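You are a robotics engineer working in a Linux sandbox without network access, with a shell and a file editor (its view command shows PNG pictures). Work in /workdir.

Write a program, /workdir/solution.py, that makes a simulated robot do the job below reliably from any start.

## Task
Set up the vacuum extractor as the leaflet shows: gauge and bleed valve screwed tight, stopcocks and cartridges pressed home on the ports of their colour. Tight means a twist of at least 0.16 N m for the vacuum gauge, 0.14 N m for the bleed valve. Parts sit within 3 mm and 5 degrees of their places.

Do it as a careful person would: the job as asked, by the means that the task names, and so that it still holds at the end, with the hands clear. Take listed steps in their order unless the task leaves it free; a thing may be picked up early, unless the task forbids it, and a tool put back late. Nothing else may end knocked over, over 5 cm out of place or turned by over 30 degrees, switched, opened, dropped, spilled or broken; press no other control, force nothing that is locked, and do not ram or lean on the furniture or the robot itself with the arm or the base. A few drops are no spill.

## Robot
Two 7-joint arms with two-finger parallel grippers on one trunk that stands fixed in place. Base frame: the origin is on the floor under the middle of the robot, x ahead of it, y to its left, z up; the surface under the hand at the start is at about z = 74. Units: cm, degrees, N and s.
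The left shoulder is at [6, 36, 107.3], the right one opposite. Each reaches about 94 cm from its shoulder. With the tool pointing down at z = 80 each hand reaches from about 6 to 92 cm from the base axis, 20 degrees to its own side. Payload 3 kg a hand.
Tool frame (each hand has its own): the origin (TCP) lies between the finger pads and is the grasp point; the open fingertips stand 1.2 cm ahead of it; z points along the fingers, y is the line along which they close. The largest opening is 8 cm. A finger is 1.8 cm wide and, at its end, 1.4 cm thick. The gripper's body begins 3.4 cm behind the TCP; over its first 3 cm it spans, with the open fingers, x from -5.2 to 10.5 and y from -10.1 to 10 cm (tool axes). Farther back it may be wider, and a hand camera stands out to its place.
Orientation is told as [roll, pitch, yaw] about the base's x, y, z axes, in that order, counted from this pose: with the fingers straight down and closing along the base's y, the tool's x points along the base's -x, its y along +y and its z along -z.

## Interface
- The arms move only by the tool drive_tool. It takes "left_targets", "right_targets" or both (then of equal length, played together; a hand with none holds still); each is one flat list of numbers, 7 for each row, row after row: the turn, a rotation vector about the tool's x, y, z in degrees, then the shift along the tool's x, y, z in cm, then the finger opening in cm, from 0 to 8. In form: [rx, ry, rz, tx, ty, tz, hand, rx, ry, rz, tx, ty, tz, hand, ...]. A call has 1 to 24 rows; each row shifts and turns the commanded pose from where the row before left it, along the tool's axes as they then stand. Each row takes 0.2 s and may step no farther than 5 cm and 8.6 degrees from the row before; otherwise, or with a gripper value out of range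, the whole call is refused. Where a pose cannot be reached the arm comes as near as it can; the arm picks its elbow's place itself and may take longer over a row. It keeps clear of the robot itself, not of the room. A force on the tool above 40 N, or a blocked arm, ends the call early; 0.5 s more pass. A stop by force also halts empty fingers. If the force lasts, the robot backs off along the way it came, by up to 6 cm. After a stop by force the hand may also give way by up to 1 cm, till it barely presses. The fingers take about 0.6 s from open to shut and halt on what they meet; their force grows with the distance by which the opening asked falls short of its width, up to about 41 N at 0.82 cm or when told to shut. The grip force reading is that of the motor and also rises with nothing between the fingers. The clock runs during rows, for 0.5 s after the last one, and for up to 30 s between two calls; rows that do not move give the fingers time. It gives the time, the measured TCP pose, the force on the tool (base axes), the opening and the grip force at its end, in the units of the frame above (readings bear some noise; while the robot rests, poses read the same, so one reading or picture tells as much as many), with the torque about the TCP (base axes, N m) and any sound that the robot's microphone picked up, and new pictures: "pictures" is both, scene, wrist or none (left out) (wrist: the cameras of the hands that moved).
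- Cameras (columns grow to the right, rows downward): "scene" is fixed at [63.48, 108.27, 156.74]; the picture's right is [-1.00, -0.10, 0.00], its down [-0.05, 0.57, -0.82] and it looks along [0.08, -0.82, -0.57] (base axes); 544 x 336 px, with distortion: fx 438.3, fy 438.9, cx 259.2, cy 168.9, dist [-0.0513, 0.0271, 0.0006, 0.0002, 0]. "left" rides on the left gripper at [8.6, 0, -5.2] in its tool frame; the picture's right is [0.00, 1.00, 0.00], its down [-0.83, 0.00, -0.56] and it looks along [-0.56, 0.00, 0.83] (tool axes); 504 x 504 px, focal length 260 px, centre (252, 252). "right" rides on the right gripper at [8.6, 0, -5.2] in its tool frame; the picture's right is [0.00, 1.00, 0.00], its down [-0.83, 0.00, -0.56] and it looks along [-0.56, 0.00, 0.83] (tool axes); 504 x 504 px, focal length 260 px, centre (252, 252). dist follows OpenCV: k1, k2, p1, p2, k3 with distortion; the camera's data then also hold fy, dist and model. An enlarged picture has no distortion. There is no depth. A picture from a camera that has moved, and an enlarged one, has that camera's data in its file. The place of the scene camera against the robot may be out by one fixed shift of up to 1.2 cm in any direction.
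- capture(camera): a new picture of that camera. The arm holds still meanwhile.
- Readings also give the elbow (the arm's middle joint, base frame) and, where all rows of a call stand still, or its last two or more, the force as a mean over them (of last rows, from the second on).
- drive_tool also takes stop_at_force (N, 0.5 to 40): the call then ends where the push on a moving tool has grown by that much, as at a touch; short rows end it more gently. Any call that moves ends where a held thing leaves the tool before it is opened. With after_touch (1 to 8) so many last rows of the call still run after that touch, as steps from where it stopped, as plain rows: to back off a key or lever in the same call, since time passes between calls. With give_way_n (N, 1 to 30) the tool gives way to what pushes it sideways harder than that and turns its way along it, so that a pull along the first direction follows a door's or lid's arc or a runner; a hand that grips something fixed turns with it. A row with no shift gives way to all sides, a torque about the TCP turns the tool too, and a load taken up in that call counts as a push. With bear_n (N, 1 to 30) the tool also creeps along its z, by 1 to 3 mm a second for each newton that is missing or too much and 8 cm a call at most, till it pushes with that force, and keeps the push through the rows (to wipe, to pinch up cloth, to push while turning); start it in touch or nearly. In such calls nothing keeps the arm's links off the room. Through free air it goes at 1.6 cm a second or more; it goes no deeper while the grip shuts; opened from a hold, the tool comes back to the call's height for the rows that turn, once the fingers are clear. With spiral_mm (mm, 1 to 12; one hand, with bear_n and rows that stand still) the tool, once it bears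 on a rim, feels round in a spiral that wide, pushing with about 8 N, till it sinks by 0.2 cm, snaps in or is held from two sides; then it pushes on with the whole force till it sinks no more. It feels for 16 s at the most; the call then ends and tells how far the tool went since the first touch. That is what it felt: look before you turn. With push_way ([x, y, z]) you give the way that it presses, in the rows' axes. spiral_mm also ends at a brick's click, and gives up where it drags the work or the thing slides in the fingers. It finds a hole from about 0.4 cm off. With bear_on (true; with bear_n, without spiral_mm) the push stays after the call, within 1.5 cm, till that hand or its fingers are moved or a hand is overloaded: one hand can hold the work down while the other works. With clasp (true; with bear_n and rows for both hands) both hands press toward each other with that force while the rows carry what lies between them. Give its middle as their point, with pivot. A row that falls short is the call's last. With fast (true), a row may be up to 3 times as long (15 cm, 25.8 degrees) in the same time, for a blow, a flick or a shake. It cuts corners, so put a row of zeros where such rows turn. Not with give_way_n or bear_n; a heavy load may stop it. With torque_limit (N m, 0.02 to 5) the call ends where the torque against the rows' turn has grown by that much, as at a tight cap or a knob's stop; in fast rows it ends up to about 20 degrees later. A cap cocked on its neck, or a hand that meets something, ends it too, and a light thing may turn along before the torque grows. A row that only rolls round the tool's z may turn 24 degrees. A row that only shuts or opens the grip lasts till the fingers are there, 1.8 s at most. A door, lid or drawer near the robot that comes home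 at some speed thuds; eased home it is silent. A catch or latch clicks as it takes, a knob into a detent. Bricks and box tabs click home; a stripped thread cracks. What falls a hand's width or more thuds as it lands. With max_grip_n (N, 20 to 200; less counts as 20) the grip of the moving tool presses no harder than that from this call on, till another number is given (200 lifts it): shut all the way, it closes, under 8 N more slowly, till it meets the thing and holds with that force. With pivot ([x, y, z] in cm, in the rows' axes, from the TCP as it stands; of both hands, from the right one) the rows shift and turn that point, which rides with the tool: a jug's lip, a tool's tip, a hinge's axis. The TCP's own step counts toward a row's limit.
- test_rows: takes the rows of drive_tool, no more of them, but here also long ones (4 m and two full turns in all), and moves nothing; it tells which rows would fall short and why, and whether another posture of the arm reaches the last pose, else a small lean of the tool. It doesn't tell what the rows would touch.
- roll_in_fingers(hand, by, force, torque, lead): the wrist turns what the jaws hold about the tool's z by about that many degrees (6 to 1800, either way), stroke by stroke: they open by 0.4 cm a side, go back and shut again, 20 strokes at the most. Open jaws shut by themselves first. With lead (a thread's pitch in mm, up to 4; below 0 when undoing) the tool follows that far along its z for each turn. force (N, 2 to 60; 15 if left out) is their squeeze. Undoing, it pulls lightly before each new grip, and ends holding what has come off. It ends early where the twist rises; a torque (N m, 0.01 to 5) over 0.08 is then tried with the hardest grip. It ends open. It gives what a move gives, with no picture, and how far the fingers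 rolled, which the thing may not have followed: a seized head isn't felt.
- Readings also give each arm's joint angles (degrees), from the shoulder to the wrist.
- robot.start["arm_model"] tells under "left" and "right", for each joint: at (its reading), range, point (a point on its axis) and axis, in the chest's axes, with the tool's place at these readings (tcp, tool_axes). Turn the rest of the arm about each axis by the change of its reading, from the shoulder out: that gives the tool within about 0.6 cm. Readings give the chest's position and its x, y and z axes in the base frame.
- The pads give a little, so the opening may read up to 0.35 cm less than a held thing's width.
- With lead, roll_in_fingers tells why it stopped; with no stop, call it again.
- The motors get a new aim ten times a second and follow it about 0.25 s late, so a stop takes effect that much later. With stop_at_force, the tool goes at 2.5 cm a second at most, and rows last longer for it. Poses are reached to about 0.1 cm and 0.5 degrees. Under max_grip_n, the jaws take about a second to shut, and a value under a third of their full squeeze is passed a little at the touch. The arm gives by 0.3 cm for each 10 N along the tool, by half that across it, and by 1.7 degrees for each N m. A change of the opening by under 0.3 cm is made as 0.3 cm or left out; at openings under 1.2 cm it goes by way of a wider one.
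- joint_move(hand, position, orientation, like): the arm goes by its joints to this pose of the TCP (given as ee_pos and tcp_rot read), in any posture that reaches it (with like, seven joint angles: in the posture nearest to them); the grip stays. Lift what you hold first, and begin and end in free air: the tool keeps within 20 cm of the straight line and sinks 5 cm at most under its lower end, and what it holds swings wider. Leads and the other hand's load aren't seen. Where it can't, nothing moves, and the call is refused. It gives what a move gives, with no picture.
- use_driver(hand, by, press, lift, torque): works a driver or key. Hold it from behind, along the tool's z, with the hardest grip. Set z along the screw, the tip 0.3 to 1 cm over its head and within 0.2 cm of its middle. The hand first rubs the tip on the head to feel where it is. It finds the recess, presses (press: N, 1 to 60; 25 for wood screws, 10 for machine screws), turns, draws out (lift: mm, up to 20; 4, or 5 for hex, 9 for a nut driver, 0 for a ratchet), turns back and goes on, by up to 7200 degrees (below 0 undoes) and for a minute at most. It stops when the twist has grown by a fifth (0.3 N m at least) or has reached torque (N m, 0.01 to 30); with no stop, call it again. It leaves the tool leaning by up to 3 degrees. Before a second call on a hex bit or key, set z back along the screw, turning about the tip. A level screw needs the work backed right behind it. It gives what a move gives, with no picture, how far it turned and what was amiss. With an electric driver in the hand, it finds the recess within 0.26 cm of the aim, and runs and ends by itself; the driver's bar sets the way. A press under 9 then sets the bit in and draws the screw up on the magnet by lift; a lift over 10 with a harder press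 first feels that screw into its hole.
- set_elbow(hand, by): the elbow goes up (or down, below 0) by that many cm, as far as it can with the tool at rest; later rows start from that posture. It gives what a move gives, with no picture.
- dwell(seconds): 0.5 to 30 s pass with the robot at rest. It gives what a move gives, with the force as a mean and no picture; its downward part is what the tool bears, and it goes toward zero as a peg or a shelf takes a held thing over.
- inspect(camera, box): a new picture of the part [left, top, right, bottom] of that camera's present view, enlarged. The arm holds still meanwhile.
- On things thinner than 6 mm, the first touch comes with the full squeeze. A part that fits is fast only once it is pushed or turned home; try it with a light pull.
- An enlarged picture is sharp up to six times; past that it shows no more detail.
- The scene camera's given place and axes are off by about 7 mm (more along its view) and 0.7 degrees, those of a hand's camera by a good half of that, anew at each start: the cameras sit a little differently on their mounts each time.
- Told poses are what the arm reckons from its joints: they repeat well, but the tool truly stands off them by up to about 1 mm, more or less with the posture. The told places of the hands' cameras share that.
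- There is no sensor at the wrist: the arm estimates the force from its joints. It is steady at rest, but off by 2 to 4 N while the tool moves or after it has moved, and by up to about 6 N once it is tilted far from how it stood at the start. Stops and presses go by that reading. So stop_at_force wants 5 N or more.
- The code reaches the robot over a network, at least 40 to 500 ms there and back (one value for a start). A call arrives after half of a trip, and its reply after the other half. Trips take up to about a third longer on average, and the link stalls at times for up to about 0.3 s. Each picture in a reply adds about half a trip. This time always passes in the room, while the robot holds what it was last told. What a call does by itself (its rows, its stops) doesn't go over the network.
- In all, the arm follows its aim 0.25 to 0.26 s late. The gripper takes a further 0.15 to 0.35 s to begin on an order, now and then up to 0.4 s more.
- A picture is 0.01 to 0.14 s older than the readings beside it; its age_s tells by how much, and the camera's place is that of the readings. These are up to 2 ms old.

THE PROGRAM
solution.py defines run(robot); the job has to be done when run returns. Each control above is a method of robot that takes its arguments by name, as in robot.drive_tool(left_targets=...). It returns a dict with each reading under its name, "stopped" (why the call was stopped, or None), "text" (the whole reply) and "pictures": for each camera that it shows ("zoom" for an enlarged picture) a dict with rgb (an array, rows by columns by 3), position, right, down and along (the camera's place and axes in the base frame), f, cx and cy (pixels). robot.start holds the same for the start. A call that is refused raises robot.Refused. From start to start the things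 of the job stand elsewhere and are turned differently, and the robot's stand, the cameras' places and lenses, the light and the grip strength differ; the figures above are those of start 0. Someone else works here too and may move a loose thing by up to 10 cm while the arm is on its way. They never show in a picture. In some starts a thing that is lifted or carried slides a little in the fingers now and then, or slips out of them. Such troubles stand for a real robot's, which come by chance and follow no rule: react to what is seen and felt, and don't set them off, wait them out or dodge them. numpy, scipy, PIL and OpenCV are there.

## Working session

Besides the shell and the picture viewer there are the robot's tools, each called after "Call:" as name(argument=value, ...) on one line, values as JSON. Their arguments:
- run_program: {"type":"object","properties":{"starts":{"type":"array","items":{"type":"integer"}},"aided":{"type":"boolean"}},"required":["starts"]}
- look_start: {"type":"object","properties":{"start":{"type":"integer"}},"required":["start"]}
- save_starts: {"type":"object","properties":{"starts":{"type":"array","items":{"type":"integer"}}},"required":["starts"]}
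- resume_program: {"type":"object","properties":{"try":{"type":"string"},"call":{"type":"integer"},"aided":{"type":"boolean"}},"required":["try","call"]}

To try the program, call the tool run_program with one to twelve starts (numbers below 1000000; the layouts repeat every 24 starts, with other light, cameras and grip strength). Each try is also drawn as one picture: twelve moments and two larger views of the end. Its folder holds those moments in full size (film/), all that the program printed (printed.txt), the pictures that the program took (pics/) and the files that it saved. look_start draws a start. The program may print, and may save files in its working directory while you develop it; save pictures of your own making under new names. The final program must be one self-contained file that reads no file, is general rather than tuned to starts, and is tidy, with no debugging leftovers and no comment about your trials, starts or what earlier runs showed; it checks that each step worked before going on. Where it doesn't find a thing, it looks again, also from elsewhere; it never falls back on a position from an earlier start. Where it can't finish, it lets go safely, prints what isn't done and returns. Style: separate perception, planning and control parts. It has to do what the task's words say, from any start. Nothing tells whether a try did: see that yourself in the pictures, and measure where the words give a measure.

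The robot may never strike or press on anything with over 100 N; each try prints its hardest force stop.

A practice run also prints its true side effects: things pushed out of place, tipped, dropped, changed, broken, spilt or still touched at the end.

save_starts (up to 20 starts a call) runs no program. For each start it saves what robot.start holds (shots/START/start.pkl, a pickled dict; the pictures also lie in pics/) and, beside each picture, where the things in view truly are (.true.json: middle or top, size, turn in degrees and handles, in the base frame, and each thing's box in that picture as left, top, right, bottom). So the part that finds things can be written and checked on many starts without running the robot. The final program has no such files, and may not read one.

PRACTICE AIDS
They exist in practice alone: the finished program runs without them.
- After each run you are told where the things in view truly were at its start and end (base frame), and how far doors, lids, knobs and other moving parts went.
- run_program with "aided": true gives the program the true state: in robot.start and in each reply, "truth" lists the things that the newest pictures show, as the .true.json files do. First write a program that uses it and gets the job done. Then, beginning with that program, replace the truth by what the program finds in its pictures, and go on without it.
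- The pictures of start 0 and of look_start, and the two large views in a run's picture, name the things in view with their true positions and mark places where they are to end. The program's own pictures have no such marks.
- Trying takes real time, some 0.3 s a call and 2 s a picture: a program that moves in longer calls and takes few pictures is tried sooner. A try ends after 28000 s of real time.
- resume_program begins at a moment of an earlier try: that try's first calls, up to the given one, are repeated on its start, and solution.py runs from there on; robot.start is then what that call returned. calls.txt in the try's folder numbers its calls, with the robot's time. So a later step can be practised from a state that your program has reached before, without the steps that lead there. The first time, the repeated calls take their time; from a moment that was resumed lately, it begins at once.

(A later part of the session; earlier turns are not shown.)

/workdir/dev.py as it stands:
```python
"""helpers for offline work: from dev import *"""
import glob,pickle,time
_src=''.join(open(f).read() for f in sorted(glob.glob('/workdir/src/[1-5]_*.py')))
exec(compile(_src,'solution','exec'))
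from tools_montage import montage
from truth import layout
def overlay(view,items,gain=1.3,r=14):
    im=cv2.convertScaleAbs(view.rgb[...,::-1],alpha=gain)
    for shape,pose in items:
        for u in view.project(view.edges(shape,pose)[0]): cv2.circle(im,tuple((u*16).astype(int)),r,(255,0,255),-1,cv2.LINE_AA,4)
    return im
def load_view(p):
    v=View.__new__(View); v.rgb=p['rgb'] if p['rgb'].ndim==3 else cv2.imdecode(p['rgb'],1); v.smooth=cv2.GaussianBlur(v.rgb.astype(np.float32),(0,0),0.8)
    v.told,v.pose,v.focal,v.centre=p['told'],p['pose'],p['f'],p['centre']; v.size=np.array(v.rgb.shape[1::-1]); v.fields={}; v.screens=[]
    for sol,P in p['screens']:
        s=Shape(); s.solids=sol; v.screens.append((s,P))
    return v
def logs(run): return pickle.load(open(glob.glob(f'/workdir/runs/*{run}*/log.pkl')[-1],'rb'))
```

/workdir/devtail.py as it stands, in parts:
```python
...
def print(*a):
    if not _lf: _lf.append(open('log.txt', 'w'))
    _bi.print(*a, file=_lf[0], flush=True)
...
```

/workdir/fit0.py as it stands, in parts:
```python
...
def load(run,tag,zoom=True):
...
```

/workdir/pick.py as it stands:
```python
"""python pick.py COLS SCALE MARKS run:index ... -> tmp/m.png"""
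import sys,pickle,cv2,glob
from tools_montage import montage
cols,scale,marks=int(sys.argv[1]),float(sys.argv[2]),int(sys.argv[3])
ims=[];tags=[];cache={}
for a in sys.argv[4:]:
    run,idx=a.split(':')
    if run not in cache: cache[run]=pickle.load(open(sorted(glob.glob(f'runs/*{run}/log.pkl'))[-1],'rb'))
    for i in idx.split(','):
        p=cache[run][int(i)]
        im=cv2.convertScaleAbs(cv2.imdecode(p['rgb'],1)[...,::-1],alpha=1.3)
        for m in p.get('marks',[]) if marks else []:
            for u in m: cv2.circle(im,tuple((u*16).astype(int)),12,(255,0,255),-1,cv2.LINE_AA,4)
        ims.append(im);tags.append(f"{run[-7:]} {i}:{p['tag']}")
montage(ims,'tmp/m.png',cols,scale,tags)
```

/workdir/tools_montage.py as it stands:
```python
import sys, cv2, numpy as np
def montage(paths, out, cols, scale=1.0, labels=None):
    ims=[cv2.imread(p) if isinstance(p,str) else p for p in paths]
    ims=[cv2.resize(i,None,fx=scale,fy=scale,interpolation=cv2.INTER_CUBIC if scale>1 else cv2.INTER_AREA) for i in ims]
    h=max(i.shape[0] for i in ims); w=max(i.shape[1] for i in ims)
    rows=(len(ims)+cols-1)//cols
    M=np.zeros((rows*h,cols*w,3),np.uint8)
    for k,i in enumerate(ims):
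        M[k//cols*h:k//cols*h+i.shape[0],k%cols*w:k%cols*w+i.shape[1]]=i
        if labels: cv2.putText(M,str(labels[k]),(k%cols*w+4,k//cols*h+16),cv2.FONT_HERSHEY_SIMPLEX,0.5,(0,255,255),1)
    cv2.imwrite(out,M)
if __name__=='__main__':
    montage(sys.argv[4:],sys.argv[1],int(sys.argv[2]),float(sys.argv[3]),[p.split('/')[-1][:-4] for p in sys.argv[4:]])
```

```bash
cd /workdir && for d in runs/017* runs/020*; do echo "== $d"; cat $d/printed.txt $d/log.txt 2>/dev/null | grep -E "^!!|slipped|DONE|moved|short|does not|not in" | cut -c1-260; done
```

```text
== runs/017_start0
the lid stopped 2.2 cm short of its seat
the lid stopped 0.3 cm short of its seat
the green stopcock slipped from the fingers
    raise Trouble(f"the {thing} slipped from the fingers")
<run_path>.Trouble: the green stopcock slipped from the fingers
== runs/017_start1
the rack stopped 10.7 cm short of its seat
== runs/017_start2
the red cartridge stopped 0.5 cm short of its seat
the yellow cartridge stopped 0.6 cm short of its seat
the green cartridge stopped 0.4 cm short of its seat
the blue cartridge stopped 0.5 cm short of its seat
the blue cartridge does not sit as it should
    raise Trouble(f"the {part} does not sit as it should")
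<run_path>.Trouble: the blue cartridge does not sit as it should
== runs/017_start3
the red cartridge stopped 0.4 cm short of its seat
the red cartridge does not sit as it should
    raise Trouble(f"the {part} does not sit as it should")
<run_path>.Trouble: the red cartridge does not sit as it should
== runs/020_start25
the rack stopped 10.7 cm short of its seat
!! recover call 43 t 107.8 [78.97, 7.2, 96.04] [0.0, -0.1, -7.3] F [1.5, -0.7, -2.7] Tz -0.11 o 1.34 37.7  
the rack stopped 8.6 cm short of its seat
!! recover call 52 t 123.4 [79.06, 7.56, 95.98] [-8.6, -0.4, -7.3] F [1.2, -1.1, -1.2] Tz 0.02 o 1.34 38.0  
DONE
== runs/020_start29
the lid slipped from the fingers
!! recover call 134 t 317.5 [63.84, -23.72, 82.62] [0.1, 0.0, 8.2] F [-2.2, 1.0, -0.6] Tz -0.03 o 0.99 0.0 stopped in row 5 (right hand): the held thing left the tool; the commanded pose is now the measured one 
!! believed (63.92 -23.74 77.97 | yaw -81.90 tilt 0.03) [('extractor lid', [63.9, -23.9, 76.6], -83.0, 0)]
!! truth [('extractor lid', [63.9, -23.9, 76.6], -83.0, 0)]
!! truth [('extractor lid', [63.9, -23.9, 76.6], -83.0, 0)]
!! truth [('extractor lid', [63.9, -23.9, 76.6], -83.0, 0)]
DONE
== runs/020_start31
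the tube stopped 6.0 cm short of its seat
!! recover call 93 t 218.4 [69.08, 3.12, 91.13] [-0.5, 24.3, -30.5] F [-0.3, -1.7, -4.0] Tz -0.11 o 1.51 42.5  
the tube stopped 5.1 cm short of its seat
!! recover call 119 t 264.5 [64.75, 12.26, 92.04] [0.5, 10.4, -19.2] F [-3.6, -0.1, -2.3] Tz -0.14 o 1.51 42.2  
the tube stopped 5.0 cm short of its seat
!! recover call 128 t 295.8 [65.36, 12.61, 91.86] [0.5, 18.3, -129.0] F [-1.3, -0.9, -3.1] Tz -0.4 o 1.51 41.9  
the tube does not sit as it should
!! recover call 139 t 327.6 [64.89, 11.79, 88.98] [1.0, 22.7, -17.3] F [-1.9, -0.1, -4.0] Tz -0.19 o 2.32 0.1  
!! believed (65.09 12.25 75.41 | yaw 70.08 tilt 0.70) [('collection tube', [67.0, 8.8, 80.2], 65.0, 0), ('collection tube', [68.9, 3.3, 80.2], 65.0, 0), ('collection tube', [62.4, 12.7, 80.2], 95.0, 0), ('collection tube', [85.6, 20.6, 79.3], -93.0, 0)]
!! truth [('collection tube', [67.0, 8.8, 80.2], 65.0, 0), ('collection tube', [68.9, 3.3, 80.2], 65.0, 0), ('collection tube', [62.4, 12.7, 80.2], 95.0, 0), ('collection tube', [85.6, 20.6, 79.3], -93.0, 0)]
!! truth [('collection tube', [67.0, 8.8, 80.2], 65.0, 0), ('collection tube', [68.9, 3.3, 80.2], 65.0, 0), ('collection tube', [62.4, 12.7, 80.2], 95.0, 0), ('collection tube', [85.6, 20.6, 79.3], -93.0, 0)]
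!! truth [('collection tube', [67.0, 8.8, 80.2], 65.0, 0), ('collection tube', [68.9, 3.3, 80.2], 65.0, 0), ('collection tube', [62.4, 12.7, 80.2], 95.0, 0), ('collection tube', [85.6, 20.6, 79.3], -93.0, 0)]
the lid stopped 2.1 cm short of its seat
!! recover call 185 t 414.7 [67.84, 6.11, 91.3] [-0.2, 1.3, 19.9] F [-0.9, -0.3, -1.0] Tz -0.28 o 6.87 42.2  
the gauge stopped 0.8 cm short of its seat
!! recover call 212 t 480.9 [64.35, 15.8, 92.48] [-0.1, 0.0, -61.8] F [0.2, 0.1, -1.8] Tz -0.08 o 3.89 41.8  
DONE
== runs/020_start32
the red cartridge does not sit as it should
!! recover call 276 t 734.1 [68.79, 8.7, 100.23] [-0.8, 9.7, 160.1] F [1.2, -0.6, 1.2] Tz -0.15 o 2.24 0.4  snap
!! believed (68.75 8.33 89.49 | yaw -29.56 tilt 0.85) [('red extraction cartridge', [68.8, 8.4, 95.2], -29.0, 2), ('yellow extraction cartridge', [85.3, -28.5, 78.2], -69.0, 0), ('green extraction cartridge', [80.6, -15.8, 78.2], -69.0, 0)]
!! truth [('red extraction cartridge', [68.8, 8.3, 95.2], -29.0, 2), ('yellow extraction cartridge', [85.3, -28.5, 78.2], -69.0, 0), ('green extraction cartridge', [80.6, -15.8, 78.2], -69.0, 0)]
!! truth [('red extraction cartridge', [68.8, 8.3, 95.2], -29.0, 2), ('yellow extraction cartridge', [85.3, -28.5, 78.2], -69.0, 0), ('green extraction cartridge', [80.6, -15.8, 78.2], -69.0, 0)]
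!! truth [('red extraction cartridge', [68.8, 8.3, 95.2], -29.0, 2), ('yellow extraction cartridge', [85.3, -28.5, 78.2], -69.0, 0), ('green extraction cartridge', [80.6, -15.8, 78.2], -69.0, 0)]
the tank has been moved
the tank has been moved
the tank has been moved
the tank has been moved
the tank has been moved
the tank has been moved
the tank has been moved
the tank has been moved
== runs/020_start35
the rack stopped 10.3 cm short of its seat
!! recover call 66 t 155.2 [68.88, 2.72, 95.91] [-0.2, -0.8, 10.4] F [-0.5, 2.0, -1.4] Tz -0.04 o 1.35 28.4  
the lid stopped 0.6 cm short of its seat
!! recover call 159 t 324.9 [68.62, 2.77, 91.58] [-0.4, 0.2, 10.7] F [2.8, 0.3, -1.3] Tz 0.03 o 6.86 27.9  
!! recover call 349 t 838.9 [69.86, -4.15, 95.74] [-1.1, 6.2, 79.1] F [-1.5, 0.1, 27.9] Tz -0.16 o 1.47 28.0  
!! recover call 357 t 855.4 [69.41, -4.57, 95.38] [-0.3, -1.0, 58.9] F [1.4, 0.6, 2.6] Tz -0.08 o 1.47 27.8 stopped in row 16 (right hand): the force on the tool changed by as much as was asked; the commanded pose now  
DONE
== runs/020_start36
the tank slipped from the fingers
!! recover call 34 t 100.6 [73.87, 9.79, 85.73] [-0.2, 0.0, -98.0] F [0.2, -2.3, -0.9] Tz -0.06 o 0.0 24.4  
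!! believed (77.77 9.32 74.91 | yaw -97.64 tilt 0.02) [('extractor tank', [72.7, 1.7, 79.8], -100.0, 0)]
!! truth [('extractor tank', [72.7, 1.7, 79.8], -100.0, 0)]
!! truth [('extractor tank', [72.7, 1.7, 79.8], -100.0, 0)]
!! truth [('extractor tank', [72.7, 1.7, 79.8], -100.0, 0)]
the lid stopped 2.2 cm short of its seat
!! recover call 162 t 380.0 [68.01, 3.06, 91.38] [-0.3, 0.1, -0.4] F [0.2, -0.1, -2.8] Tz -0.07 o 6.86 33.7  
DONE
== runs/020_start37
the rack slipped from the fingers
!! recover call 48 t 116.2 [59.84, 35.4, 87.41] [-0.2, 0.0, 7.7] F [0.1, 0.8, 0.2] Tz -0.01 o 0.0 33.7 stopped in row 5 (left hand): the held thing left the tool; the commanded pose is now the measured one 
!! believed (59.82 35.41 78.01 | yaw -82.73 tilt 0.10) [('collection rack', [60.1, 35.7, 79.0], -82.0, 0)]
!! truth [('collection rack', [60.1, 35.7, 79.0], -82.0, 0)]
!! truth [('collection rack', [60.1, 35.7, 79.0], -82.0, 0)]
!! truth [('collection rack', [60.1, 35.7, 79.0], -82.0, 0)]
DONE
== runs/020_start38
the tube stopped 4.9 cm short of its seat
!! recover call 73 t 152.4 [64.4, 7.85, 92.23] [-0.3, 14.4, -149.5] F [-0.7, -0.4, -1.0] Tz 0.08 o 1.44 42.8  
the tube stopped 5.8 cm short of its seat
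!! recover call 117 t 230.9 [65.33, 10.6, 91.29] [-0.4, 20.8, -60.9] F [-1.2, 1.5, -0.8] Tz 0.02 o 1.48 42.7  
the tube stopped 5.9 cm short of its seat
!! recover call 126 t 256.8 [65.34, 10.78, 91.14] [-0.1, 21.1, -20.4] F [-0.2, 0.3, 0.3] Tz -0.06 o 1.4 43.0  
the lid stopped 2.2 cm short of its seat
!! recover call 168 t 324.9 [62.83, 5.21, 91.3] [0.1, -0.1, -20.1] F [-0.5, -2.1, -2.9] Tz 0.09 o 6.86 43.5  
the gauge slipped from the fingers
!! recover call 189 t 360.9 [78.9, 25.56, 90.35] [-0.3, 0.0, -63.5] F [0.2, 0.2, 1.2] Tz -0.08 o 0.0 31.4 stopped in row 5 (left hand): the held thing left the tool; the commanded pose is now the measured one 
!! believed (78.91 25.55 87.27 | yaw -113.61 tilt 0.20) [('vacuum gauge', [70.5, 24.4, 75.9], -28.0, 180)]
!! truth [('vacuum gauge', [70.5, 24.4, 75.9], -28.0, 180), ('gauge block', [78.0, 22.9, 74.8], -113.0, 0)]
!! truth [('vacuum gauge', [70.5, 24.4, 75.9], -28.0, 180), ('gauge block', [78.0, 22.9, 74.8], -113.0, 0)]
!! truth [('vacuum gauge', [70.5, 24.4, 75.9], -28.0, 180), ('gauge block', [78.0, 22.9, 74.8], -113.0, 0)]
DONE
== runs/020_start40
the tank slipped from the fingers
!! recover call 34 t 92.5 [69.34, 9.83, 85.69] [-0.1, -0.1, -88.4] F [-0.3, 1.3, -0.1] Tz -0.02 o 0.0 22.3  
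!! believed (73.28 9.93 74.81 | yaw -88.37 tilt 0.12) [('extractor tank', [76.1, 14.7, 79.8], -88.0, 0)]
!! truth [('extractor tank', [76.1, 14.7, 79.8], -88.0, 0)]
!! truth [('extractor tank', [76.1, 14.7, 79.8], -88.0, 0)]
!! truth [('extractor tank', [76.1, 14.7, 79.8], -88.0, 0)]
the tube stopped 5.9 cm short of its seat
!! recover call 144 t 290.4 [61.73, -0.65, 90.95] [0.1, 25.6, -60.5] F [-0.5, 1.4, -0.3] Tz -0.14 o 1.48 31.6  
DONE
== runs/020_start41
the rack stopped 10.7 cm short of its seat
!! recover call 55 t 124.4 [64.03, 5.07, 96.09] [0.1, 0.1, -20.6] F [0.0, 0.8, -3.1] Tz -0.27 o 1.33 36.7  
the lid stopped 2.2 cm short of its seat
!! recover call 148 t 279.3 [63.99, 5.24, 91.43] [0.0, 0.5, -20.2] F [0.5, -1.0, -3.0] Tz -0.04 o 6.85 36.6  
!! recover call 223 t 602.9 [74.68, -11.95, 78.66] [0.2, -0.1, 84.8] F [-0.8, -1.2, 1.5] Tz 0.16 o 2.33 0.3 stopped in row 3 (right hand): the force on the tool changed by as much as was asked; the commanded pose now l snap
!! believed (74.67 -11.91 74.64 | yaw -94.93 tilt 0.10) [('red stopcock', [65.8, 11.4, 88.7], -110.0, 0), ('yellow stopcock', [74.2, -11.8, 76.4], -94.0, 1), ('green stopcock', [73.4, -25.3, 76.3], -94.0, 0), ('blue stopcock', [74.0, -16.3, 76.3], -94.0, 0)]
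!! truth [('red stopcock', [65.8, 11.4, 88.7], -110.0, 0), ('yellow stopcock', [74.3, -11.8, 76.3], -93.0, 0), ('green stopcock', [73.4, -25.3, 76.3], -94.0, 0), ('blue stopcock', [74.0, -16.3, 76.3], -94.0, 0)]
!! truth [('red stopcock', [65.8, 11.4, 88.7], -110.0, 0), ('yellow stopcock', [74.3, -11.8, 76.3], -93.0, 0), ('green stopcock', [73.4, -25.3, 76.3], -94.0, 0), ('blue stopcock', [74.0, -16.3, 76.3], -94.0, 0)]
!! truth [('red stopcock', [65.8, 11.4, 88.7], -110.0, 0), ('yellow stopcock', [74.3, -11.8, 76.3], -93.0, 0), ('green stopcock', [73.4, -25.3, 76.3], -94.0, 0), ('blue stopcock', [74.0, -16.3, 76.3], -94.0, 0)]
!! recover call 307 t 739.8 [65.21, 7.98, 92.9] [-0.2, -0.9, 59.1] F [1.1, -0.7, 3.5] Tz 0.01 o 1.45 36.7 stopped in row 17 (right hand): the force on the tool changed by as much as was asked; the commanded pose now  
!! recover call 315 t 755.4 [65.18, 7.93, 92.85] [-0.3, -6.4, 60.6] F [0.3, -1.2, 3.8] Tz 0.18 o 1.45 36.6 stopped in row 16 (right hand): the force on the tool changed by as much as was asked; the commanded pose now  
!! recover call 323 t 771.1 [64.99, 7.7, 92.8] [-0.6, -11.7, 60.8] F [1.6, 0.8, 3.0] Tz -0.09 o 1.45 36.9 stopped in row 16 (right hand): the force on the tool changed by as much as was asked; the commanded pose now  
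!! recover call 331 t 786.7 [65.17, 7.85, 92.73] [-0.8, -13.6, 60.2] F [-1.4, -1.0, 3.1] Tz 0.11 o 1.45 37.3 stopped in row 17 (right hand): the force on the tool changed by as much as was asked; the commanded pose now  
!! recover call 339 t 802.7 [65.22, 7.92, 92.67] [-1.1, -17.2, 61.3] F [-0.5, -1.5, 3.9] Tz 0.12 o 1.45 37.2 stopped in row 16 (right hand): the force on the tool changed by as much as was asked; the commanded pose now  
!! recover call 347 t 818.1 [65.12, 7.67, 92.64] [-0.8, -21.5, 60.8] F [-1.4, -0.8, 4.6] Tz 0.23 o 1.45 37.0 stopped in row 16 (right hand): the force on the tool changed by as much as was asked; the commanded pose now  
!! recover call 355 t 833.7 [65.21, 7.88, 92.61] [-0.5, -22.7, 60.8] F [2.1, 1.9, 2.4] Tz 0.16 o 1.45 36.9 stopped in row 17 (right hand): the force on the tool changed by as much as was asked; the commanded pose now  
!! recover call 363 t 849.5 [65.17, 7.82, 92.58] [-0.5, -25.2, 60.4] F [0.1, 0.7, 3.0] Tz 0.2 o 1.45 37.1 stopped in row 16 (right hand): the force on the tool changed by as much as was asked; the commanded pose now  
== runs/020_start42
the green cartridge does not sit as it should
!! recover call 308 t 713.1 [68.24, 0.12, 100.16] [-0.5, 29.9, -170.5] F [-1.9, -1.1, 1.9] Tz 0.19 o 2.28 0.1  snap
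!! believed (67.63 -0.55 89.54 | yaw -79.95 tilt 0.77) [('red extraction cartridge', [67.2, 7.6, 93.2], -79.0, 0), ('yellow extraction cartridge', [67.9, 3.9, 93.3], -69.0, 0), ('green extraction cartridge', [69.0, -1.6, 93.4], -80.0, 1)]
!! truth [('red extraction cartridge', [67.2, 7.6, 93.2], -79.0, 0), ('yellow extraction cartridge', [67.9, 3.9, 93.3], -69.0, 0), ('green extraction cartridge', [69.0, -1.6, 93.4], -80.0, 1)]
!! truth [('red extraction cartridge', [67.2, 7.6, 93.2], -79.0, 0), ('yellow extraction cartridge', [67.9, 3.9, 93.3], -69.0, 0), ('green extraction cartridge', [69.0, -1.6, 93.4], -80.0, 1)]
!! truth [('red extraction cartridge', [67.2, 7.6, 93.2], -79.0, 0), ('yellow extraction cartridge', [67.9, 3.9, 93.3], -69.0, 0), ('green extraction cartridge', [69.0, -1.6, 93.4], -80.0, 1)]
DONE
== runs/020_start43
the red stopcock slipped from the fingers
!! recover call 192 t 571.4 [71.96, -16.43, 91.29] [0.1, 0.0, 90.6] F [0.8, -0.5, -0.2] Tz -0.05 o 0.0 23.9 stopped in row 7 (right hand): the held thing left the tool; the commanded pose is now the measured one thud
!! believed (71.90 -16.44 87.22 | yaw -89.43 tilt 0.27) [('red stopcock', [55.3, -21.7, 75.0], -73.0, 91), ('yellow stopcock', [73.2, -15.2, 76.3], -91.0, 0), ('green stopcock', [72.9, -28.7, 76.3], -91.0, 0), ('blue stopcock', [73.1, -19.6, 76.3], -92.0, 0)]
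!! truth [('red stopcock', [55.3, -21.7, 75.0], -74.0, 90), ('yellow stopcock', [73.2, -15.2, 76.3], -91.0, 0), ('green stopcock', [72.9, -28.7, 76.3], -91.0, 0), ('blue stopcock', [73.1, -19.6, 76.3], -92.0, 0)]
!! truth [('red stopcock', [55.3, -21.7, 75.0], -74.0, 90), ('yellow stopcock', [73.2, -15.2, 76.3], -91.0, 0), ('green stopcock', [72.9, -28.7, 76.3], -91.0, 0), ('blue stopcock', [73.1, -19.6, 76.3], -92.0, 0)]
!! truth [('red stopcock', [55.3, -21.7, 75.0], -74.0, 90), ('yellow stopcock', [73.2, -15.2, 76.3], -91.0, 0), ('green stopcock', [72.9, -28.7, 76.3], -91.0, 0), ('blue stopcock', [73.1, -19.6, 76.3], -92.0, 0)]
!! recover call 278 t 713.2 [67.08, 11.87, 93.01] [-0.3, -10.8, 60.3] F [-1.3, 0.1, 3.0] Tz -0.11 o 1.46 30.8 stopped in row 17 (right hand): the force on the tool changed by as much as was asked; the commanded pose now  
!! recover call 286 t 729.0 [66.93, 11.67, 92.94] [-0.8, -16.2, 61.3] F [-0.8, 0.7, 2.8] Tz -0.19 o 1.46 30.6 stopped in row 17 (right hand): the force on the tool changed by as much as was asked; the commanded pose now  
!! recover call 294 t 745.1 [67.08, 11.82, 92.91] [-0.6, -19.1, 60.8] F [-1.2, -0.1, 3.4] Tz -0.09 o 1.46 31.4 stopped in row 17 (right hand): the force on the tool changed by as much as was asked; the commanded pose now  
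!! recover call 302 t 761.2 [66.85, 11.65, 92.82] [-0.7, -24.1, 61.7] F [1.1, 1.2, 2.4] Tz 0.01 o 1.46 30.3 stopped in row 16 (right hand): the force on the tool changed by as much as was asked; the commanded pose now  
!! recover call 310 t 777.0 [66.93, 11.69, 92.76] [-0.6, -26.0, 61.3] F [-0.5, -0.5, 1.9] Tz -0.02 o 1.46 30.6 stopped in row 17 (right hand): the force on the tool changed by as much as was asked; the commanded pose now  
!! recover call 318 t 792.1 [67.18, 11.61, 93.51] [-1.1, -29.3, 60.9] F [0.2, -1.0, 1.6] Tz -0.3 o 1.46 30.9 stopped in row 15 (right hand): the force on the tool passed its limit at 41 N (the readings are from after th 
!! recover call 326 t 808.1 [66.88, 11.68, 92.63] [-0.6, -30.3, 61.0] F [0.1, 1.7, 2.5] Tz 0.1 o 1.46 30.9 stopped in row 16 (right hand): the force on the tool changed by as much as was asked; the commanded pose now  
!! recover call 334 t 823.9 [66.79, 11.55, 92.59] [-0.3, -32.4, 60.3] F [-0.1, 0.6, 2.6] Tz -0.14 o 1.46 30.9 stopped in row 16 (right hand): the force on the tool changed by as much as was asked; the commanded pose now  
```

```bash
cd /workdir && for d in runs/022*; do echo "== $d"; grep -E "^DROP" $d/log.txt | cut -c1-200; done; cat truth.py; ls runs/022_start25 runs/022_start36
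```

```text
== runs/022_start25
DROP tube k 8 at [80. 19. 97.] ('collection tube', [80.5, 24.7, 78.8], -47.0, 0)
DROP tube k 7 at [81. 19. 97.] ('collection tube', [85.0, 21.2, 74.8], 43.0, 90)
DROP tube k 8 at [81. 13. 97.] ('collection tube', [82.4, 12.1, 76.2], -8.0, 90)
DROP tube k 8 at [81.  9. 97.] ('collection tube', [79.7, 16.0, 83.9], -31.0, 49)
DROP gauge k 4 at [64. 23. 93.] ('vacuum gauge', [58.0, 23.4, 75.9], -53.0, 180)
DROP valve k 0 at [69. 20. 90.] ('bleed valve', [64.5, 17.7, 75.1], 67.0, 69)
DROP red stopcock k 1 at [ 73. -17.  91.] ('red stopcock', [71.1, -18.7, 75.1], -79.0, 95)
DROP yellow stopcock k 7 at [63.  4. 94.] ('yellow stopcock', [62.8, 1.1, 87.2], -128.0, 90)
DROP green stopcock k 1 at [ 75. -22.  91.] ('green stopcock', [71.8, -20.8, 75.7], -161.0, 180)
DROP red cartridge k 7 at [74. -6. 93.] ('red extraction cartridge', [74.8, 11.7, 74.9], -175.0, 87)
DROP yellow cartridge k 0 at [ 85. -29.  93.] ('yellow extraction cartridge', [83.9, -27.7, 79.3], -86.0, 41)
DROP green cartridge k 2 at [ 81. -14.  93.] ('green extraction cartridge', [70.2, -5.9, 74.9], -90.0, 87)
== runs/022_start31
DROP tube k 8 at [80. 27. 97.] ('collection tube', [80.4, 24.5, 74.8], 148.0, 90)
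DROP tube k 6 at [81. 24. 97.] ('collection tube', [80.0, 19.3, 74.8], 152.0, 90)
DROP tube k 1 at [86. 25. 97.] ('collection tube', [85.9, 25.1, 79.3], -92.0, 0)
DROP tube k 4 at [84. 18. 97.] ('collection tube', [84.7, 19.5, 82.3], -84.0, 0)
DROP gauge k 0 at [74. 31. 90.] ('vacuum gauge', [72.1, 36.5, 75.9], 109.0, 180)
DROP valve k 8 at [74.  7. 93.] ('bleed valve', [75.6, 1.2, 75.8], 59.0, 180)
DROP red stopcock k 6 at [ 71. -10.  94.] ('red stopcock', [77.0, -6.9, 74.5], 116.0, 90)
DROP yellow stopcock k 4 at [70. -8. 94.] ('yellow stopcock', [63.9, -8.7, 74.5], -58.0, 90)
DROP green stopcock k 0 at [ 77. -27.  91.] ('green stopcock', [76.3, -27.5, 76.3], -64.0, 0)
DROP red cartridge k 3 at [ 80. -15.  93.] ('red extraction cartridge', [63.5, -28.3, 74.9], -73.0, 87)
DROP yellow cartridge k 2 at [ 81. -26.  93.] ('yellow extraction cartridge', [77.2, -32.5, 74.9], 13.0, 87)
DROP green cartridge k 0 at [ 82. -15.  93.] ('green extraction cartridge', [78.9, -13.6, 77.3], -101.0, 132)
== runs/022_start35
DROP tube k 0 at [78. 43. 97.] ('collection tube', [78.4, 43.0, 79.3], -90.0, 0)
DROP tube k 0 at [79. 39. 97.] ('collection tube', [79.2, 38.6, 79.3], -79.0, 0)
DROP tube k 1 at [80. 34. 97.] ('collection tube', [80.0, 34.2, 79.3], -79.0, 0)
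DROP tube k 0 at [81. 30. 97.] ('collection tube', [80.8, 29.8, 79.3], -83.0, 0)
DROP gauge k 3 at [68. 26. 90.] ('vacuum gauge', [69.3, 30.1, 76.5], -102.0, 0)
DROP valve k 6 at [70. 11. 93.] ('bleed valve', [85.1, 28.7, 75.1], -2.0, 69)
DROP red stopcock k 3 at [ 70. -20.  91.] ('red stopcock', [71.0, -25.0, 76.3], -97.0, 0)
DROP yellow stopcock k 5 at [70. -7. 94.] ('yellow stopcock', [71.7, -10.4, 74.5], -21.0, 90)
DROP green stopcock k 5 at [ 70. -19.  91.] ('green stopcock', [69.6, -20.7, 75.0], 1.0, 90)
DROP red cartridge k 5 at [79. -8. 96.] ('red extraction cartridge', [72.0, -9.5, 75.6], -126.0, 99)
DROP yellow cartridge k 0 at [ 83. -26.  93.] ('yellow extraction cartridge', [86.0, -30.2, 74.9], -75.0, 87)
DROP green cartridge k 0 at [ 85. -13.  93.] ('green extraction cartridge', [84.7, -14.3, 78.4], -18.0, 86)
== runs/022_start36
== runs/022_start38
DROP tube k 3 at [84. 35. 97.] ('collection tube', [86.1, 37.4, 79.3], -79.0, 0)
DROP tube k 7 at [77. 22. 97.] ('collection tube', [91.8, 12.2, 74.8], 156.0, 90)
DROP tube k 6 at [78. 20. 97.] ('collection tube', [81.0, 15.4, 74.8], 0.0, 90)
DROP tube k 8 at [76. 14. 97.] ('collection tube', [76.4, 8.0, 74.8], -46.0, 90)
DROP gauge k 4 at [74. 21. 90.] ('vacuum gauge', [-34.8, 25.4, 2.0], 26.0, 90)
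DROP red stopcock k 0 at [ 66. -21.  91.] ('red stopcock', [65.7, -20.6, 76.3], -88.0, 0)
DROP yellow stopcock k 2 at [66. -9. 93.] ('yellow stopcock', [63.7, -11.7, 75.0], -133.0, 110)
DROP green stopcock k 3 at [ 65. -20.  91.] ('green stopcock', [65.5, -25.1, 76.3], -94.0, 0)
DROP red cartridge k 2 at [ 80. -19.  93.] ('red extraction cartridge', [95.4, -29.0, 74.9], -114.0, 87)
DROP yellow cartridge k 8 at [ 73. -13.  93.] ('yellow extraction cartridge', [72.2, -10.7, 74.9], 84.0, 87)
DROP green cartridge k 3 at [ 77. -14.  93.] ('green extraction cartridge', [80.3, -17.3, 78.2], -74.0, 5)
== runs/022_start41
DROP tube k 0 at [82. 38. 97.] ('collection tube', [82.2, 38.5, 79.3], -103.0, 0)
DROP tube k 0 at [81. 34. 97.] ('collection tube', [81.3, 34.1, 79.3], -103.0, 0)
DROP tube k 1 at [80. 30. 97.] ('collection tube', [80.2, 29.7, 79.3], -100.0, 0)
DROP tube k 2 at [78. 23. 97.] ('collection tube', [79.2, 25.3, 79.3], -105.0, 0)
DROP red stopcock k 0 at [ 74. -21.  91.] ('red stopcock', [73.6, -20.7, 76.3], -94.0, 0)
DROP yellow stopcock k 3 at [73. -8. 94.] ('yellow stopcock', [74.3, -11.8, 76.3], -94.0, 0)
DROP green stopcock k 4 at [ 72. -18.  91.] ('green stopcock', [71.0, -22.2, 74.5], 172.0, 90)
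DROP red cartridge k 8 at [73. -6. 96.] ('red extraction cartridge', [73.9, -7.9, 74.9], -92.0, 87)
DROP yellow cartridge k 6 at [ 77. -18.  93.] ('yellow extraction cartridge', [78.0, -16.1, 74.9], 0.0, 87)
DROP green cartridge k 6 at [75. -8. 96.] ('green extraction cartridge', [74.6, -6.2, 75.6], 101.0, 71)
import json,pickle,numpy as np
def things(s):
    T={}
    for c in ['scene','left','right']:
        for t in json.load(open(f'/workdir/shots/{s}/pics/000_{c}.true.json'))['things']:
            T.setdefault(t['name'],{})[tuple(t['centre'])]=t
    return {k:list(v.values()) for k,v in T.items()}
def at(t,x,y=0):
    a=np.radians(t['yaw']); return np.array(t['centre'][:2])+x*np.array([np.cos(a),np.sin(a)])+y*np.array([-np.sin(a),np.cos(a)])
def layout(s):
    T=things(s); g=lambda n:T[n][0]
    P=lambda p,t:(float(p[0]),float(p[1]),t['yaw'])
    tb=T['collection tube']
    return dict(tank=P(at(g('extractor tank'),0),g('extractor tank')),rack=P(at(g('collection rack'),0),g('collection rack')),lid=P(at(g('extractor lid'),0),g('extractor lid')),
      tubes=P(np.mean([at(t,0) for t in tb],0),tb[0]),fittings=P(at(g('vacuum gauge'),3),g('vacuum gauge')),
      stopcocks=P(np.mean([at(g(c+' stopcock'),0,.4) for c in('red','green','blue','yellow')],0),g('red stopcock')),
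      cartridges=P((at(g('green extraction cartridge'),0)+at(g('yellow extraction cartridge'),0))/2,g('red extraction cartridge')))
runs/022_start25:
calls.txt
drops.pkl
film
film.png
log.pkl
log.txt
pics
printed.txt
solution.py
state175.pkl
state187.pkl
state30.pkl

runs/022_start36:
calls.txt
drops.pkl
film
film.png
log.pkl
log.txt
pics
printed.txt
solution.py
state28.pkl
```

```bash
cd /workdir && cat > tmp/lsdrops.py <<'E'
from dev import *
for r in (25,31,35,38,41):
    D=pickle.load(open(f'runs/022_start{r}/drops.pkl','rb'))
    for d in D: print(r,d['kind'],d['colour'],d['views'],d['truth'][1:] if d['truth'] else None)
E
cp tmp/lsdrops.py ./_t.py && python _t.py | awk 'NR%1==0' | cut -c1-110
```

```text
25 tube None [26, 27, 28, 29] ([80.5, 24.7, 78.8], -47.0, 0)
25 tube None [32, 33, 34, 35] ([85.0, 21.2, 74.8], 43.0, 90)
25 tube None [38, 39, 40, 41] ([82.4, 12.1, 76.2], -8.0, 90)
25 tube None [44, 45, 46, 47] ([79.7, 16.0, 83.9], -31.0, 49)
25 gauge None [71, 72, 73, 74] ([58.0, 23.4, 75.9], -53.0, 180)
25 valve None [77, 78, 79, 80] ([64.5, 17.7, 75.1], 67.0, 69)
25 stopcock red [84, 85, 86, 87] ([71.1, -18.7, 75.1], -79.0, 95)
25 stopcock yellow [90, 91, 92, 93] ([62.8, 1.1, 87.2], -128.0, 90)
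25 stopcock green [96, 97, 98, 99] ([71.8, -20.8, 75.7], -161.0, 180)
25 cartridge red [103, 104, 105, 106] ([74.8, 11.7, 74.9], -175.0, 87)
25 cartridge yellow [109, 110, 111, 112] ([83.9, -27.7, 79.3], -86.0, 41)
25 cartridge green [115, 116, 117, 118] ([70.2, -5.9, 74.9], -90.0, 87)
31 tube None [18, 19, 20, 21] ([80.4, 24.5, 74.8], 148.0, 90)
31 tube None [24, 25, 26, 27] ([80.0, 19.3, 74.8], 152.0, 90)
31 tube None [30, 31, 32, 33] ([85.9, 25.1, 79.3], -92.0, 0)
31 tube None [36, 37, 38, 39] ([84.7, 19.5, 82.3], -84.0, 0)
31 gauge None [47, 48, 49, 50] ([72.1, 36.5, 75.9], 109.0, 180)
31 valve None [53, 54, 55, 56] ([75.6, 1.2, 75.8], 59.0, 180)
31 stopcock red [60, 61, 62, 63] ([77.0, -6.9, 74.5], 116.0, 90)
31 stopcock yellow [69, 70, 71, 72] ([63.9, -8.7, 74.5], -58.0, 90)
31 stopcock green [75, 76, 77, 78] ([76.3, -27.5, 76.3], -64.0, 0)
31 cartridge red [82, 83, 84, 85] ([63.5, -28.3, 74.9], -73.0, 87)
31 cartridge yellow [88, 89, 90, 91] ([77.2, -32.5, 74.9], 13.0, 87)
31 cartridge green [94, 95, 96, 97] ([78.9, -13.6, 77.3], -101.0, 132)
35 tube None [17, 18, 19, 20] ([78.4, 43.0, 79.3], -90.0, 0)
35 tube None [23, 24, 25, 26] ([79.2, 38.6, 79.3], -79.0, 0)
35 tube None [29, 30, 31, 32] ([80.0, 34.2, 79.3], -79.0, 0)
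35 tube None [35, 36, 37, 38] ([80.8, 29.8, 79.3], -83.0, 0)
35 gauge None [46, 47, 48, 49] ([69.3, 30.1, 76.5], -102.0, 0)
35 valve None [52, 53, 54, 55] ([85.1, 28.7, 75.1], -2.0, 69)
35 stopcock red [59, 60, 61, 62] ([71.0, -25.0, 76.3], -97.0, 0)
35 stopcock yellow [65, 66, 67, 68] ([71.7, -10.4, 74.5], -21.0, 90)
35 stopcock green [71, 72, 73, 74] ([69.6, -20.7, 75.0], 1.0, 90)
35 cartridge red [78, 79, 80, 81] ([72.0, -9.5, 75.6], -126.0, 99)
35 cartridge yellow [84, 85, 86, 87] ([86.0, -30.2, 74.9], -75.0, 87)
35 cartridge green [90, 91, 92, 93] ([84.7, -14.3, 78.4], -18.0, 86)
38 tube None [17, 18, 19, 20] ([86.1, 37.4, 79.3], -79.0, 0)
38 tube None [23, 24, 25] ([91.8, 12.2, 74.8], 156.0, 90)
38 tube None [28, 29, 30, 31] ([81.0, 15.4, 74.8], 0.0, 90)
38 tube None [34, 35, 36, 37] ([76.4, 8.0, 74.8], -46.0, 90)
38 gauge None [45, 46] ([-34.8, 25.4, 2.0], 26.0, 90)
38 stopcock red [52, 53, 54, 55] ([65.7, -20.6, 76.3], -88.0, 0)
38 stopcock yellow [58, 59, 60, 61] ([63.7, -11.7, 75.0], -133.0, 110)
38 stopcock green [64, 65, 66, 67] ([65.5, -25.1, 76.3], -94.0, 0)
38 cartridge red [71, 72, 73] ([95.4, -29.0, 74.9], -114.0, 87)
38 cartridge yellow [76, 77, 78, 79] ([72.2, -10.7, 74.9], 84.0, 87)
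38 cartridge green [82, 83, 84, 85] ([80.3, -17.3, 78.2], -74.0, 5)
41 tube None [17, 18, 19, 20] ([82.2, 38.5, 79.3], -103.0, 0)
41 tube None [23, 24, 25, 26] ([81.3, 34.1, 79.3], -103.0, 0)
41 tube None [29, 30, 31, 32] ([80.2, 29.7, 79.3], -100.0, 0)
41 tube None [35, 36, 37, 38] ([79.2, 25.3, 79.3], -105.0, 0)
41 stopcock red [59, 60, 61, 62] ([73.6, -20.7, 76.3], -94.0, 0)
41 stopcock yellow [65, 66, 67, 68] ([74.3, -11.8, 76.3], -94.0, 0)
41 stopcock green [71, 72, 73, 74] ([71.0, -22.2, 74.5], 172.0, 90)
41 cartridge red [78, 79, 80, 81] ([73.9, -7.9, 74.9], -92.0, 87)
41 cartridge yellow [84, 85, 86, 87] ([78.0, -16.1, 74.9], 0.0, 87)
41 cartridge green [90, 91, 92, 93] ([74.6, -6.2, 75.6], 101.0, 71)
```

```bash
cd /workdir && python pick.py 3 1.0 0 022_start31:18,19,47 022_start38:28,58 022_start41:84 && cp tmp/m.png tmp/m1.png && python pick.py 4 0.75 0 022_start31:20,49,55,62 022_start25:79,86,98,105 022_start35:54,73,80,92
```

```text
(no output)
```

View /workdir/tmp/m1.png

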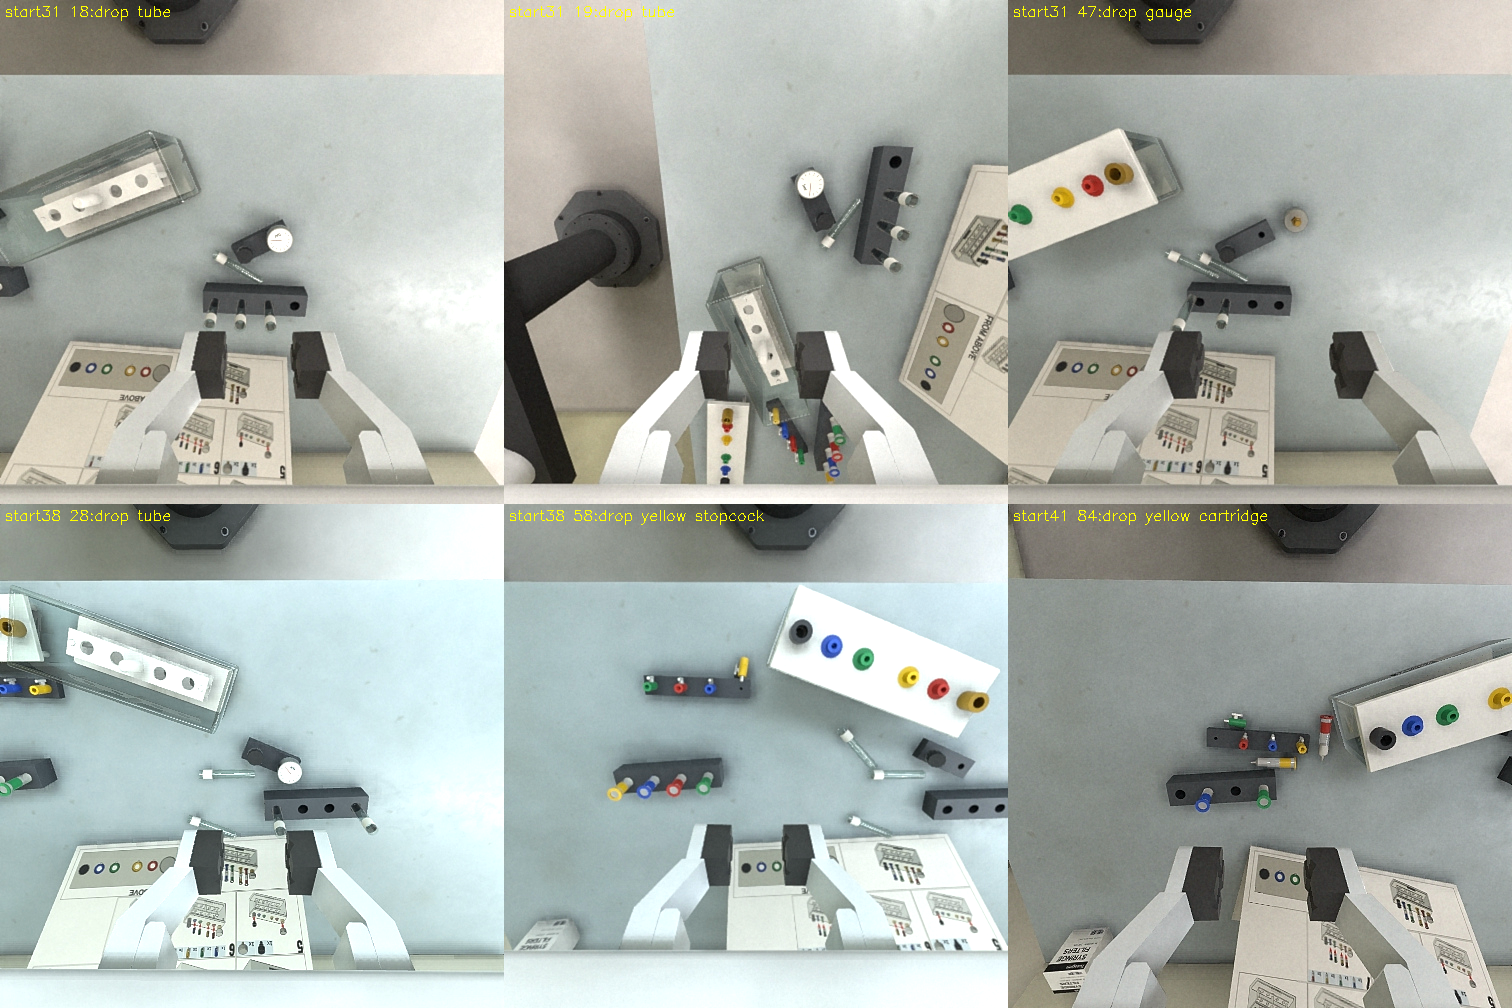

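View /workdir/tmp/m.png

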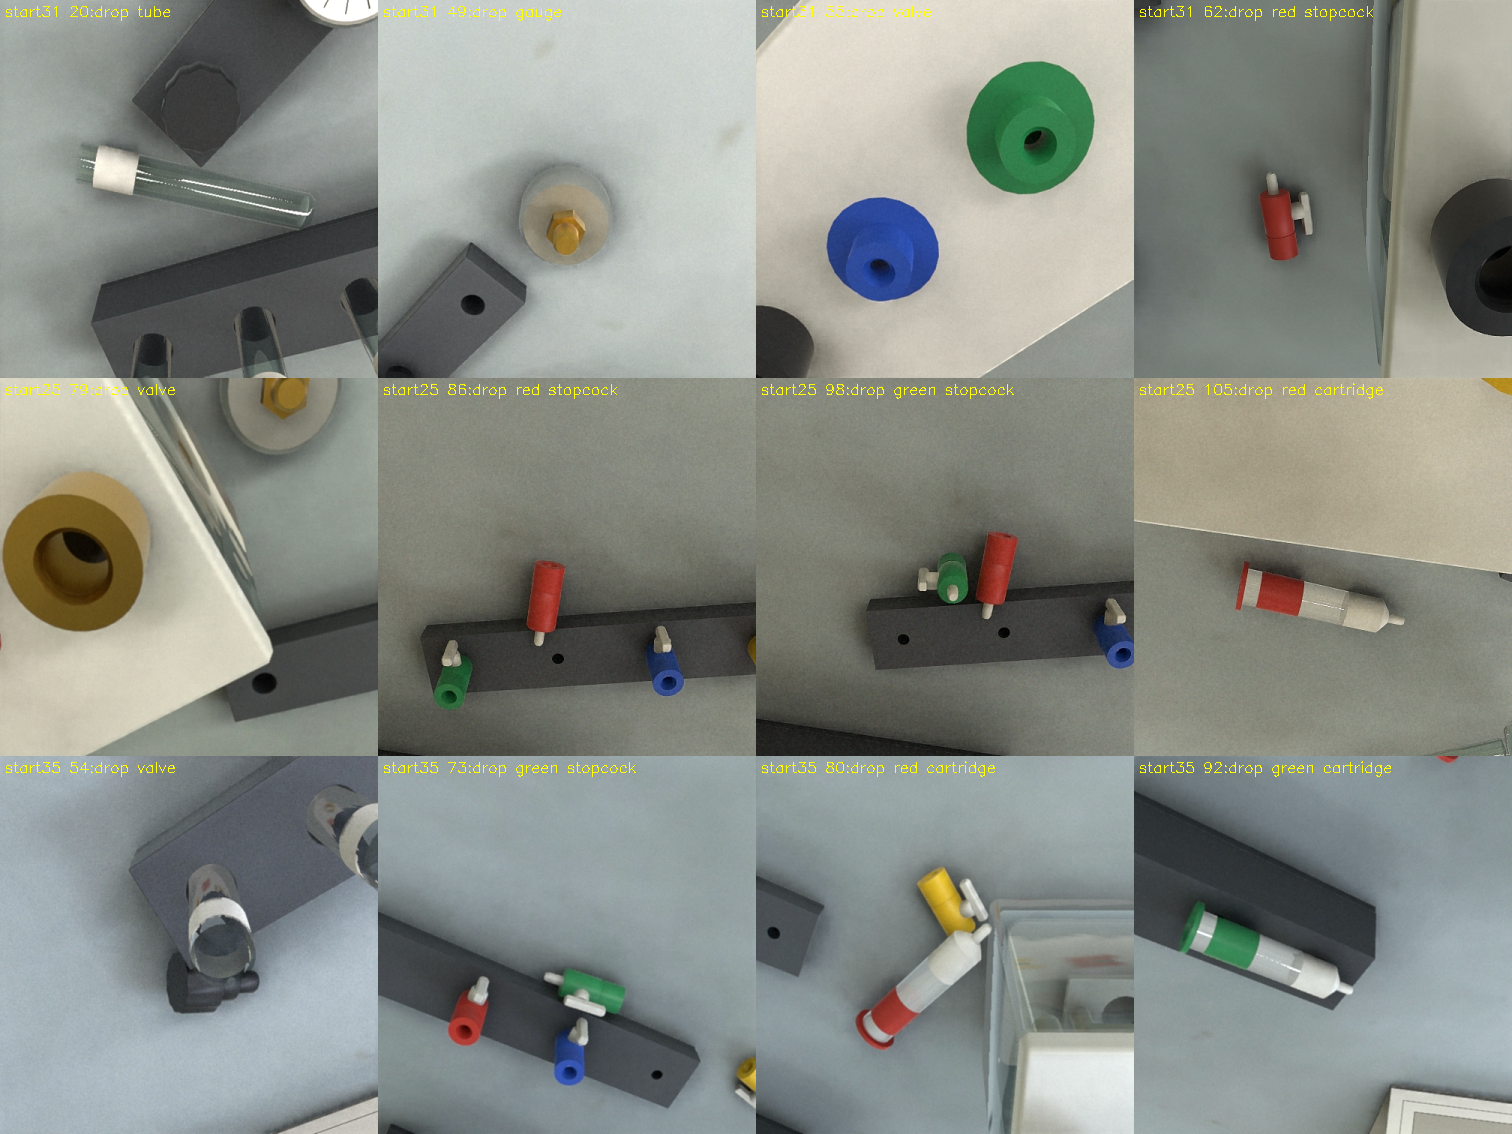

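```bash
cd /workdir && cp -r src tmp/src_before_recovery && python pick.py 4 0.75 1 022_start35:15,44,57,76 022_start25:12,13,14,15 && grep -nE "^\s+\[(1[0-9])\]|rack" runs/022_start25/log.txt | head -30 | cut -c1-200
```

```text
13:== rack call 30 t 83 real 93 cpu 29
14:  [9] locate rack 0.90 (60.92 23.84 74.01 | yaw -86.31 tilt 0.02) change [-0.01 -0.04  0.01] rot [0.   0.02 0.12]
15:  [10] measure rack 0.87 (60.90 23.86 74.00 | yaw -86.32 tilt 0.11) change [-0.02 -0.01 -0.01] rot [ 0.06 -0.07 -0.01]
16:  [11] locate tank 0.51 (79.02 7.17 73.98 | yaw -97.49 tilt 0.01) change [ 0.19 -0.07 -0.03] rot [-0.01  0.   -0.24]
17:  [12] measure_held rack 0.78 (78.97 7.10 87.69 | yaw -97.56 tilt 0.43) change [ 0.01 -0.06  0.04] rot [-0.06  0.49  0.04]
20:the rack stopped 10.5 cm short of its seat
21:  [13] locate tank 0.51 (79.48 7.06 73.99 | yaw -97.75 tilt 0.02) change [0.05 0.47 0.01] rot [ 0.02 -0.   -0.25]
22:  [14] measure_held rack 0.75 (79.44 7.04 87.76 | yaw -97.57 tilt 0.27) change [ 0.08 -0.08 -0.05] rot [0.3  0.3  0.11]
25:the rack stopped 10.7 cm short of its seat
26:  [15] locate tank 0.61 (78.98 7.18 73.98 | yaw -97.44 tilt 0.02) change [-0.05 -0.51 -0.01] rot [-0.04 -0.01  0.31]
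27:  [16] measure_held rack 0.77 (79.03 7.25 87.68 | yaw -96.55 tilt 0.42) change [-0.08  0.04  0.01] rot [-0.22 -0.53 -0.62]
30:the rack stopped 10.7 cm short of its seat
31:  [17] locate tank 0.47 (78.97 7.19 74.01 | yaw -97.41 tilt 0.03) change [-0.01 -0.01  0.03] rot [-0.    0.    0.03]
32:  [18] measure_held rack 0.78 (78.99 7.22 87.80 | yaw -97.05 tilt 0.16) change [-0.04 -0.    0.02] rot [ 0.03 -0.05 -0.1 ]
35:the rack stopped 8.7 cm short of its seat
36:  [19] locate tank 0.60 (79.01 7.17 73.99 | yaw -97.42 tilt 0.02) change [ 0.02  0.04 -0.02] rot [ 0.01 -0.   -0.01]
37:  [20] measure_held rack 0.72 (78.68 7.24 87.78 | yaw -97.28 tilt 2.26) change [ 0.39 -0.01 -0.04] rot [ 0.08  2.5  -0.26]
40:the rack stopped 10.7 cm short of its seat
42:  [22] measure_held rack 0.72 (79.03 7.24 87.74 | yaw -97.77 tilt 0.21) change [ 0.04 -0.01 -0.01] rot [-0.04  0.27  0.09]
44:  [23] measure_seated rack 0.74 (79.05 7.16 75.01 | yaw -97.45 tilt 0.25) change [ 0.03 -0.01  0.02] rot [ 0.15 -0.19  0.14]
```

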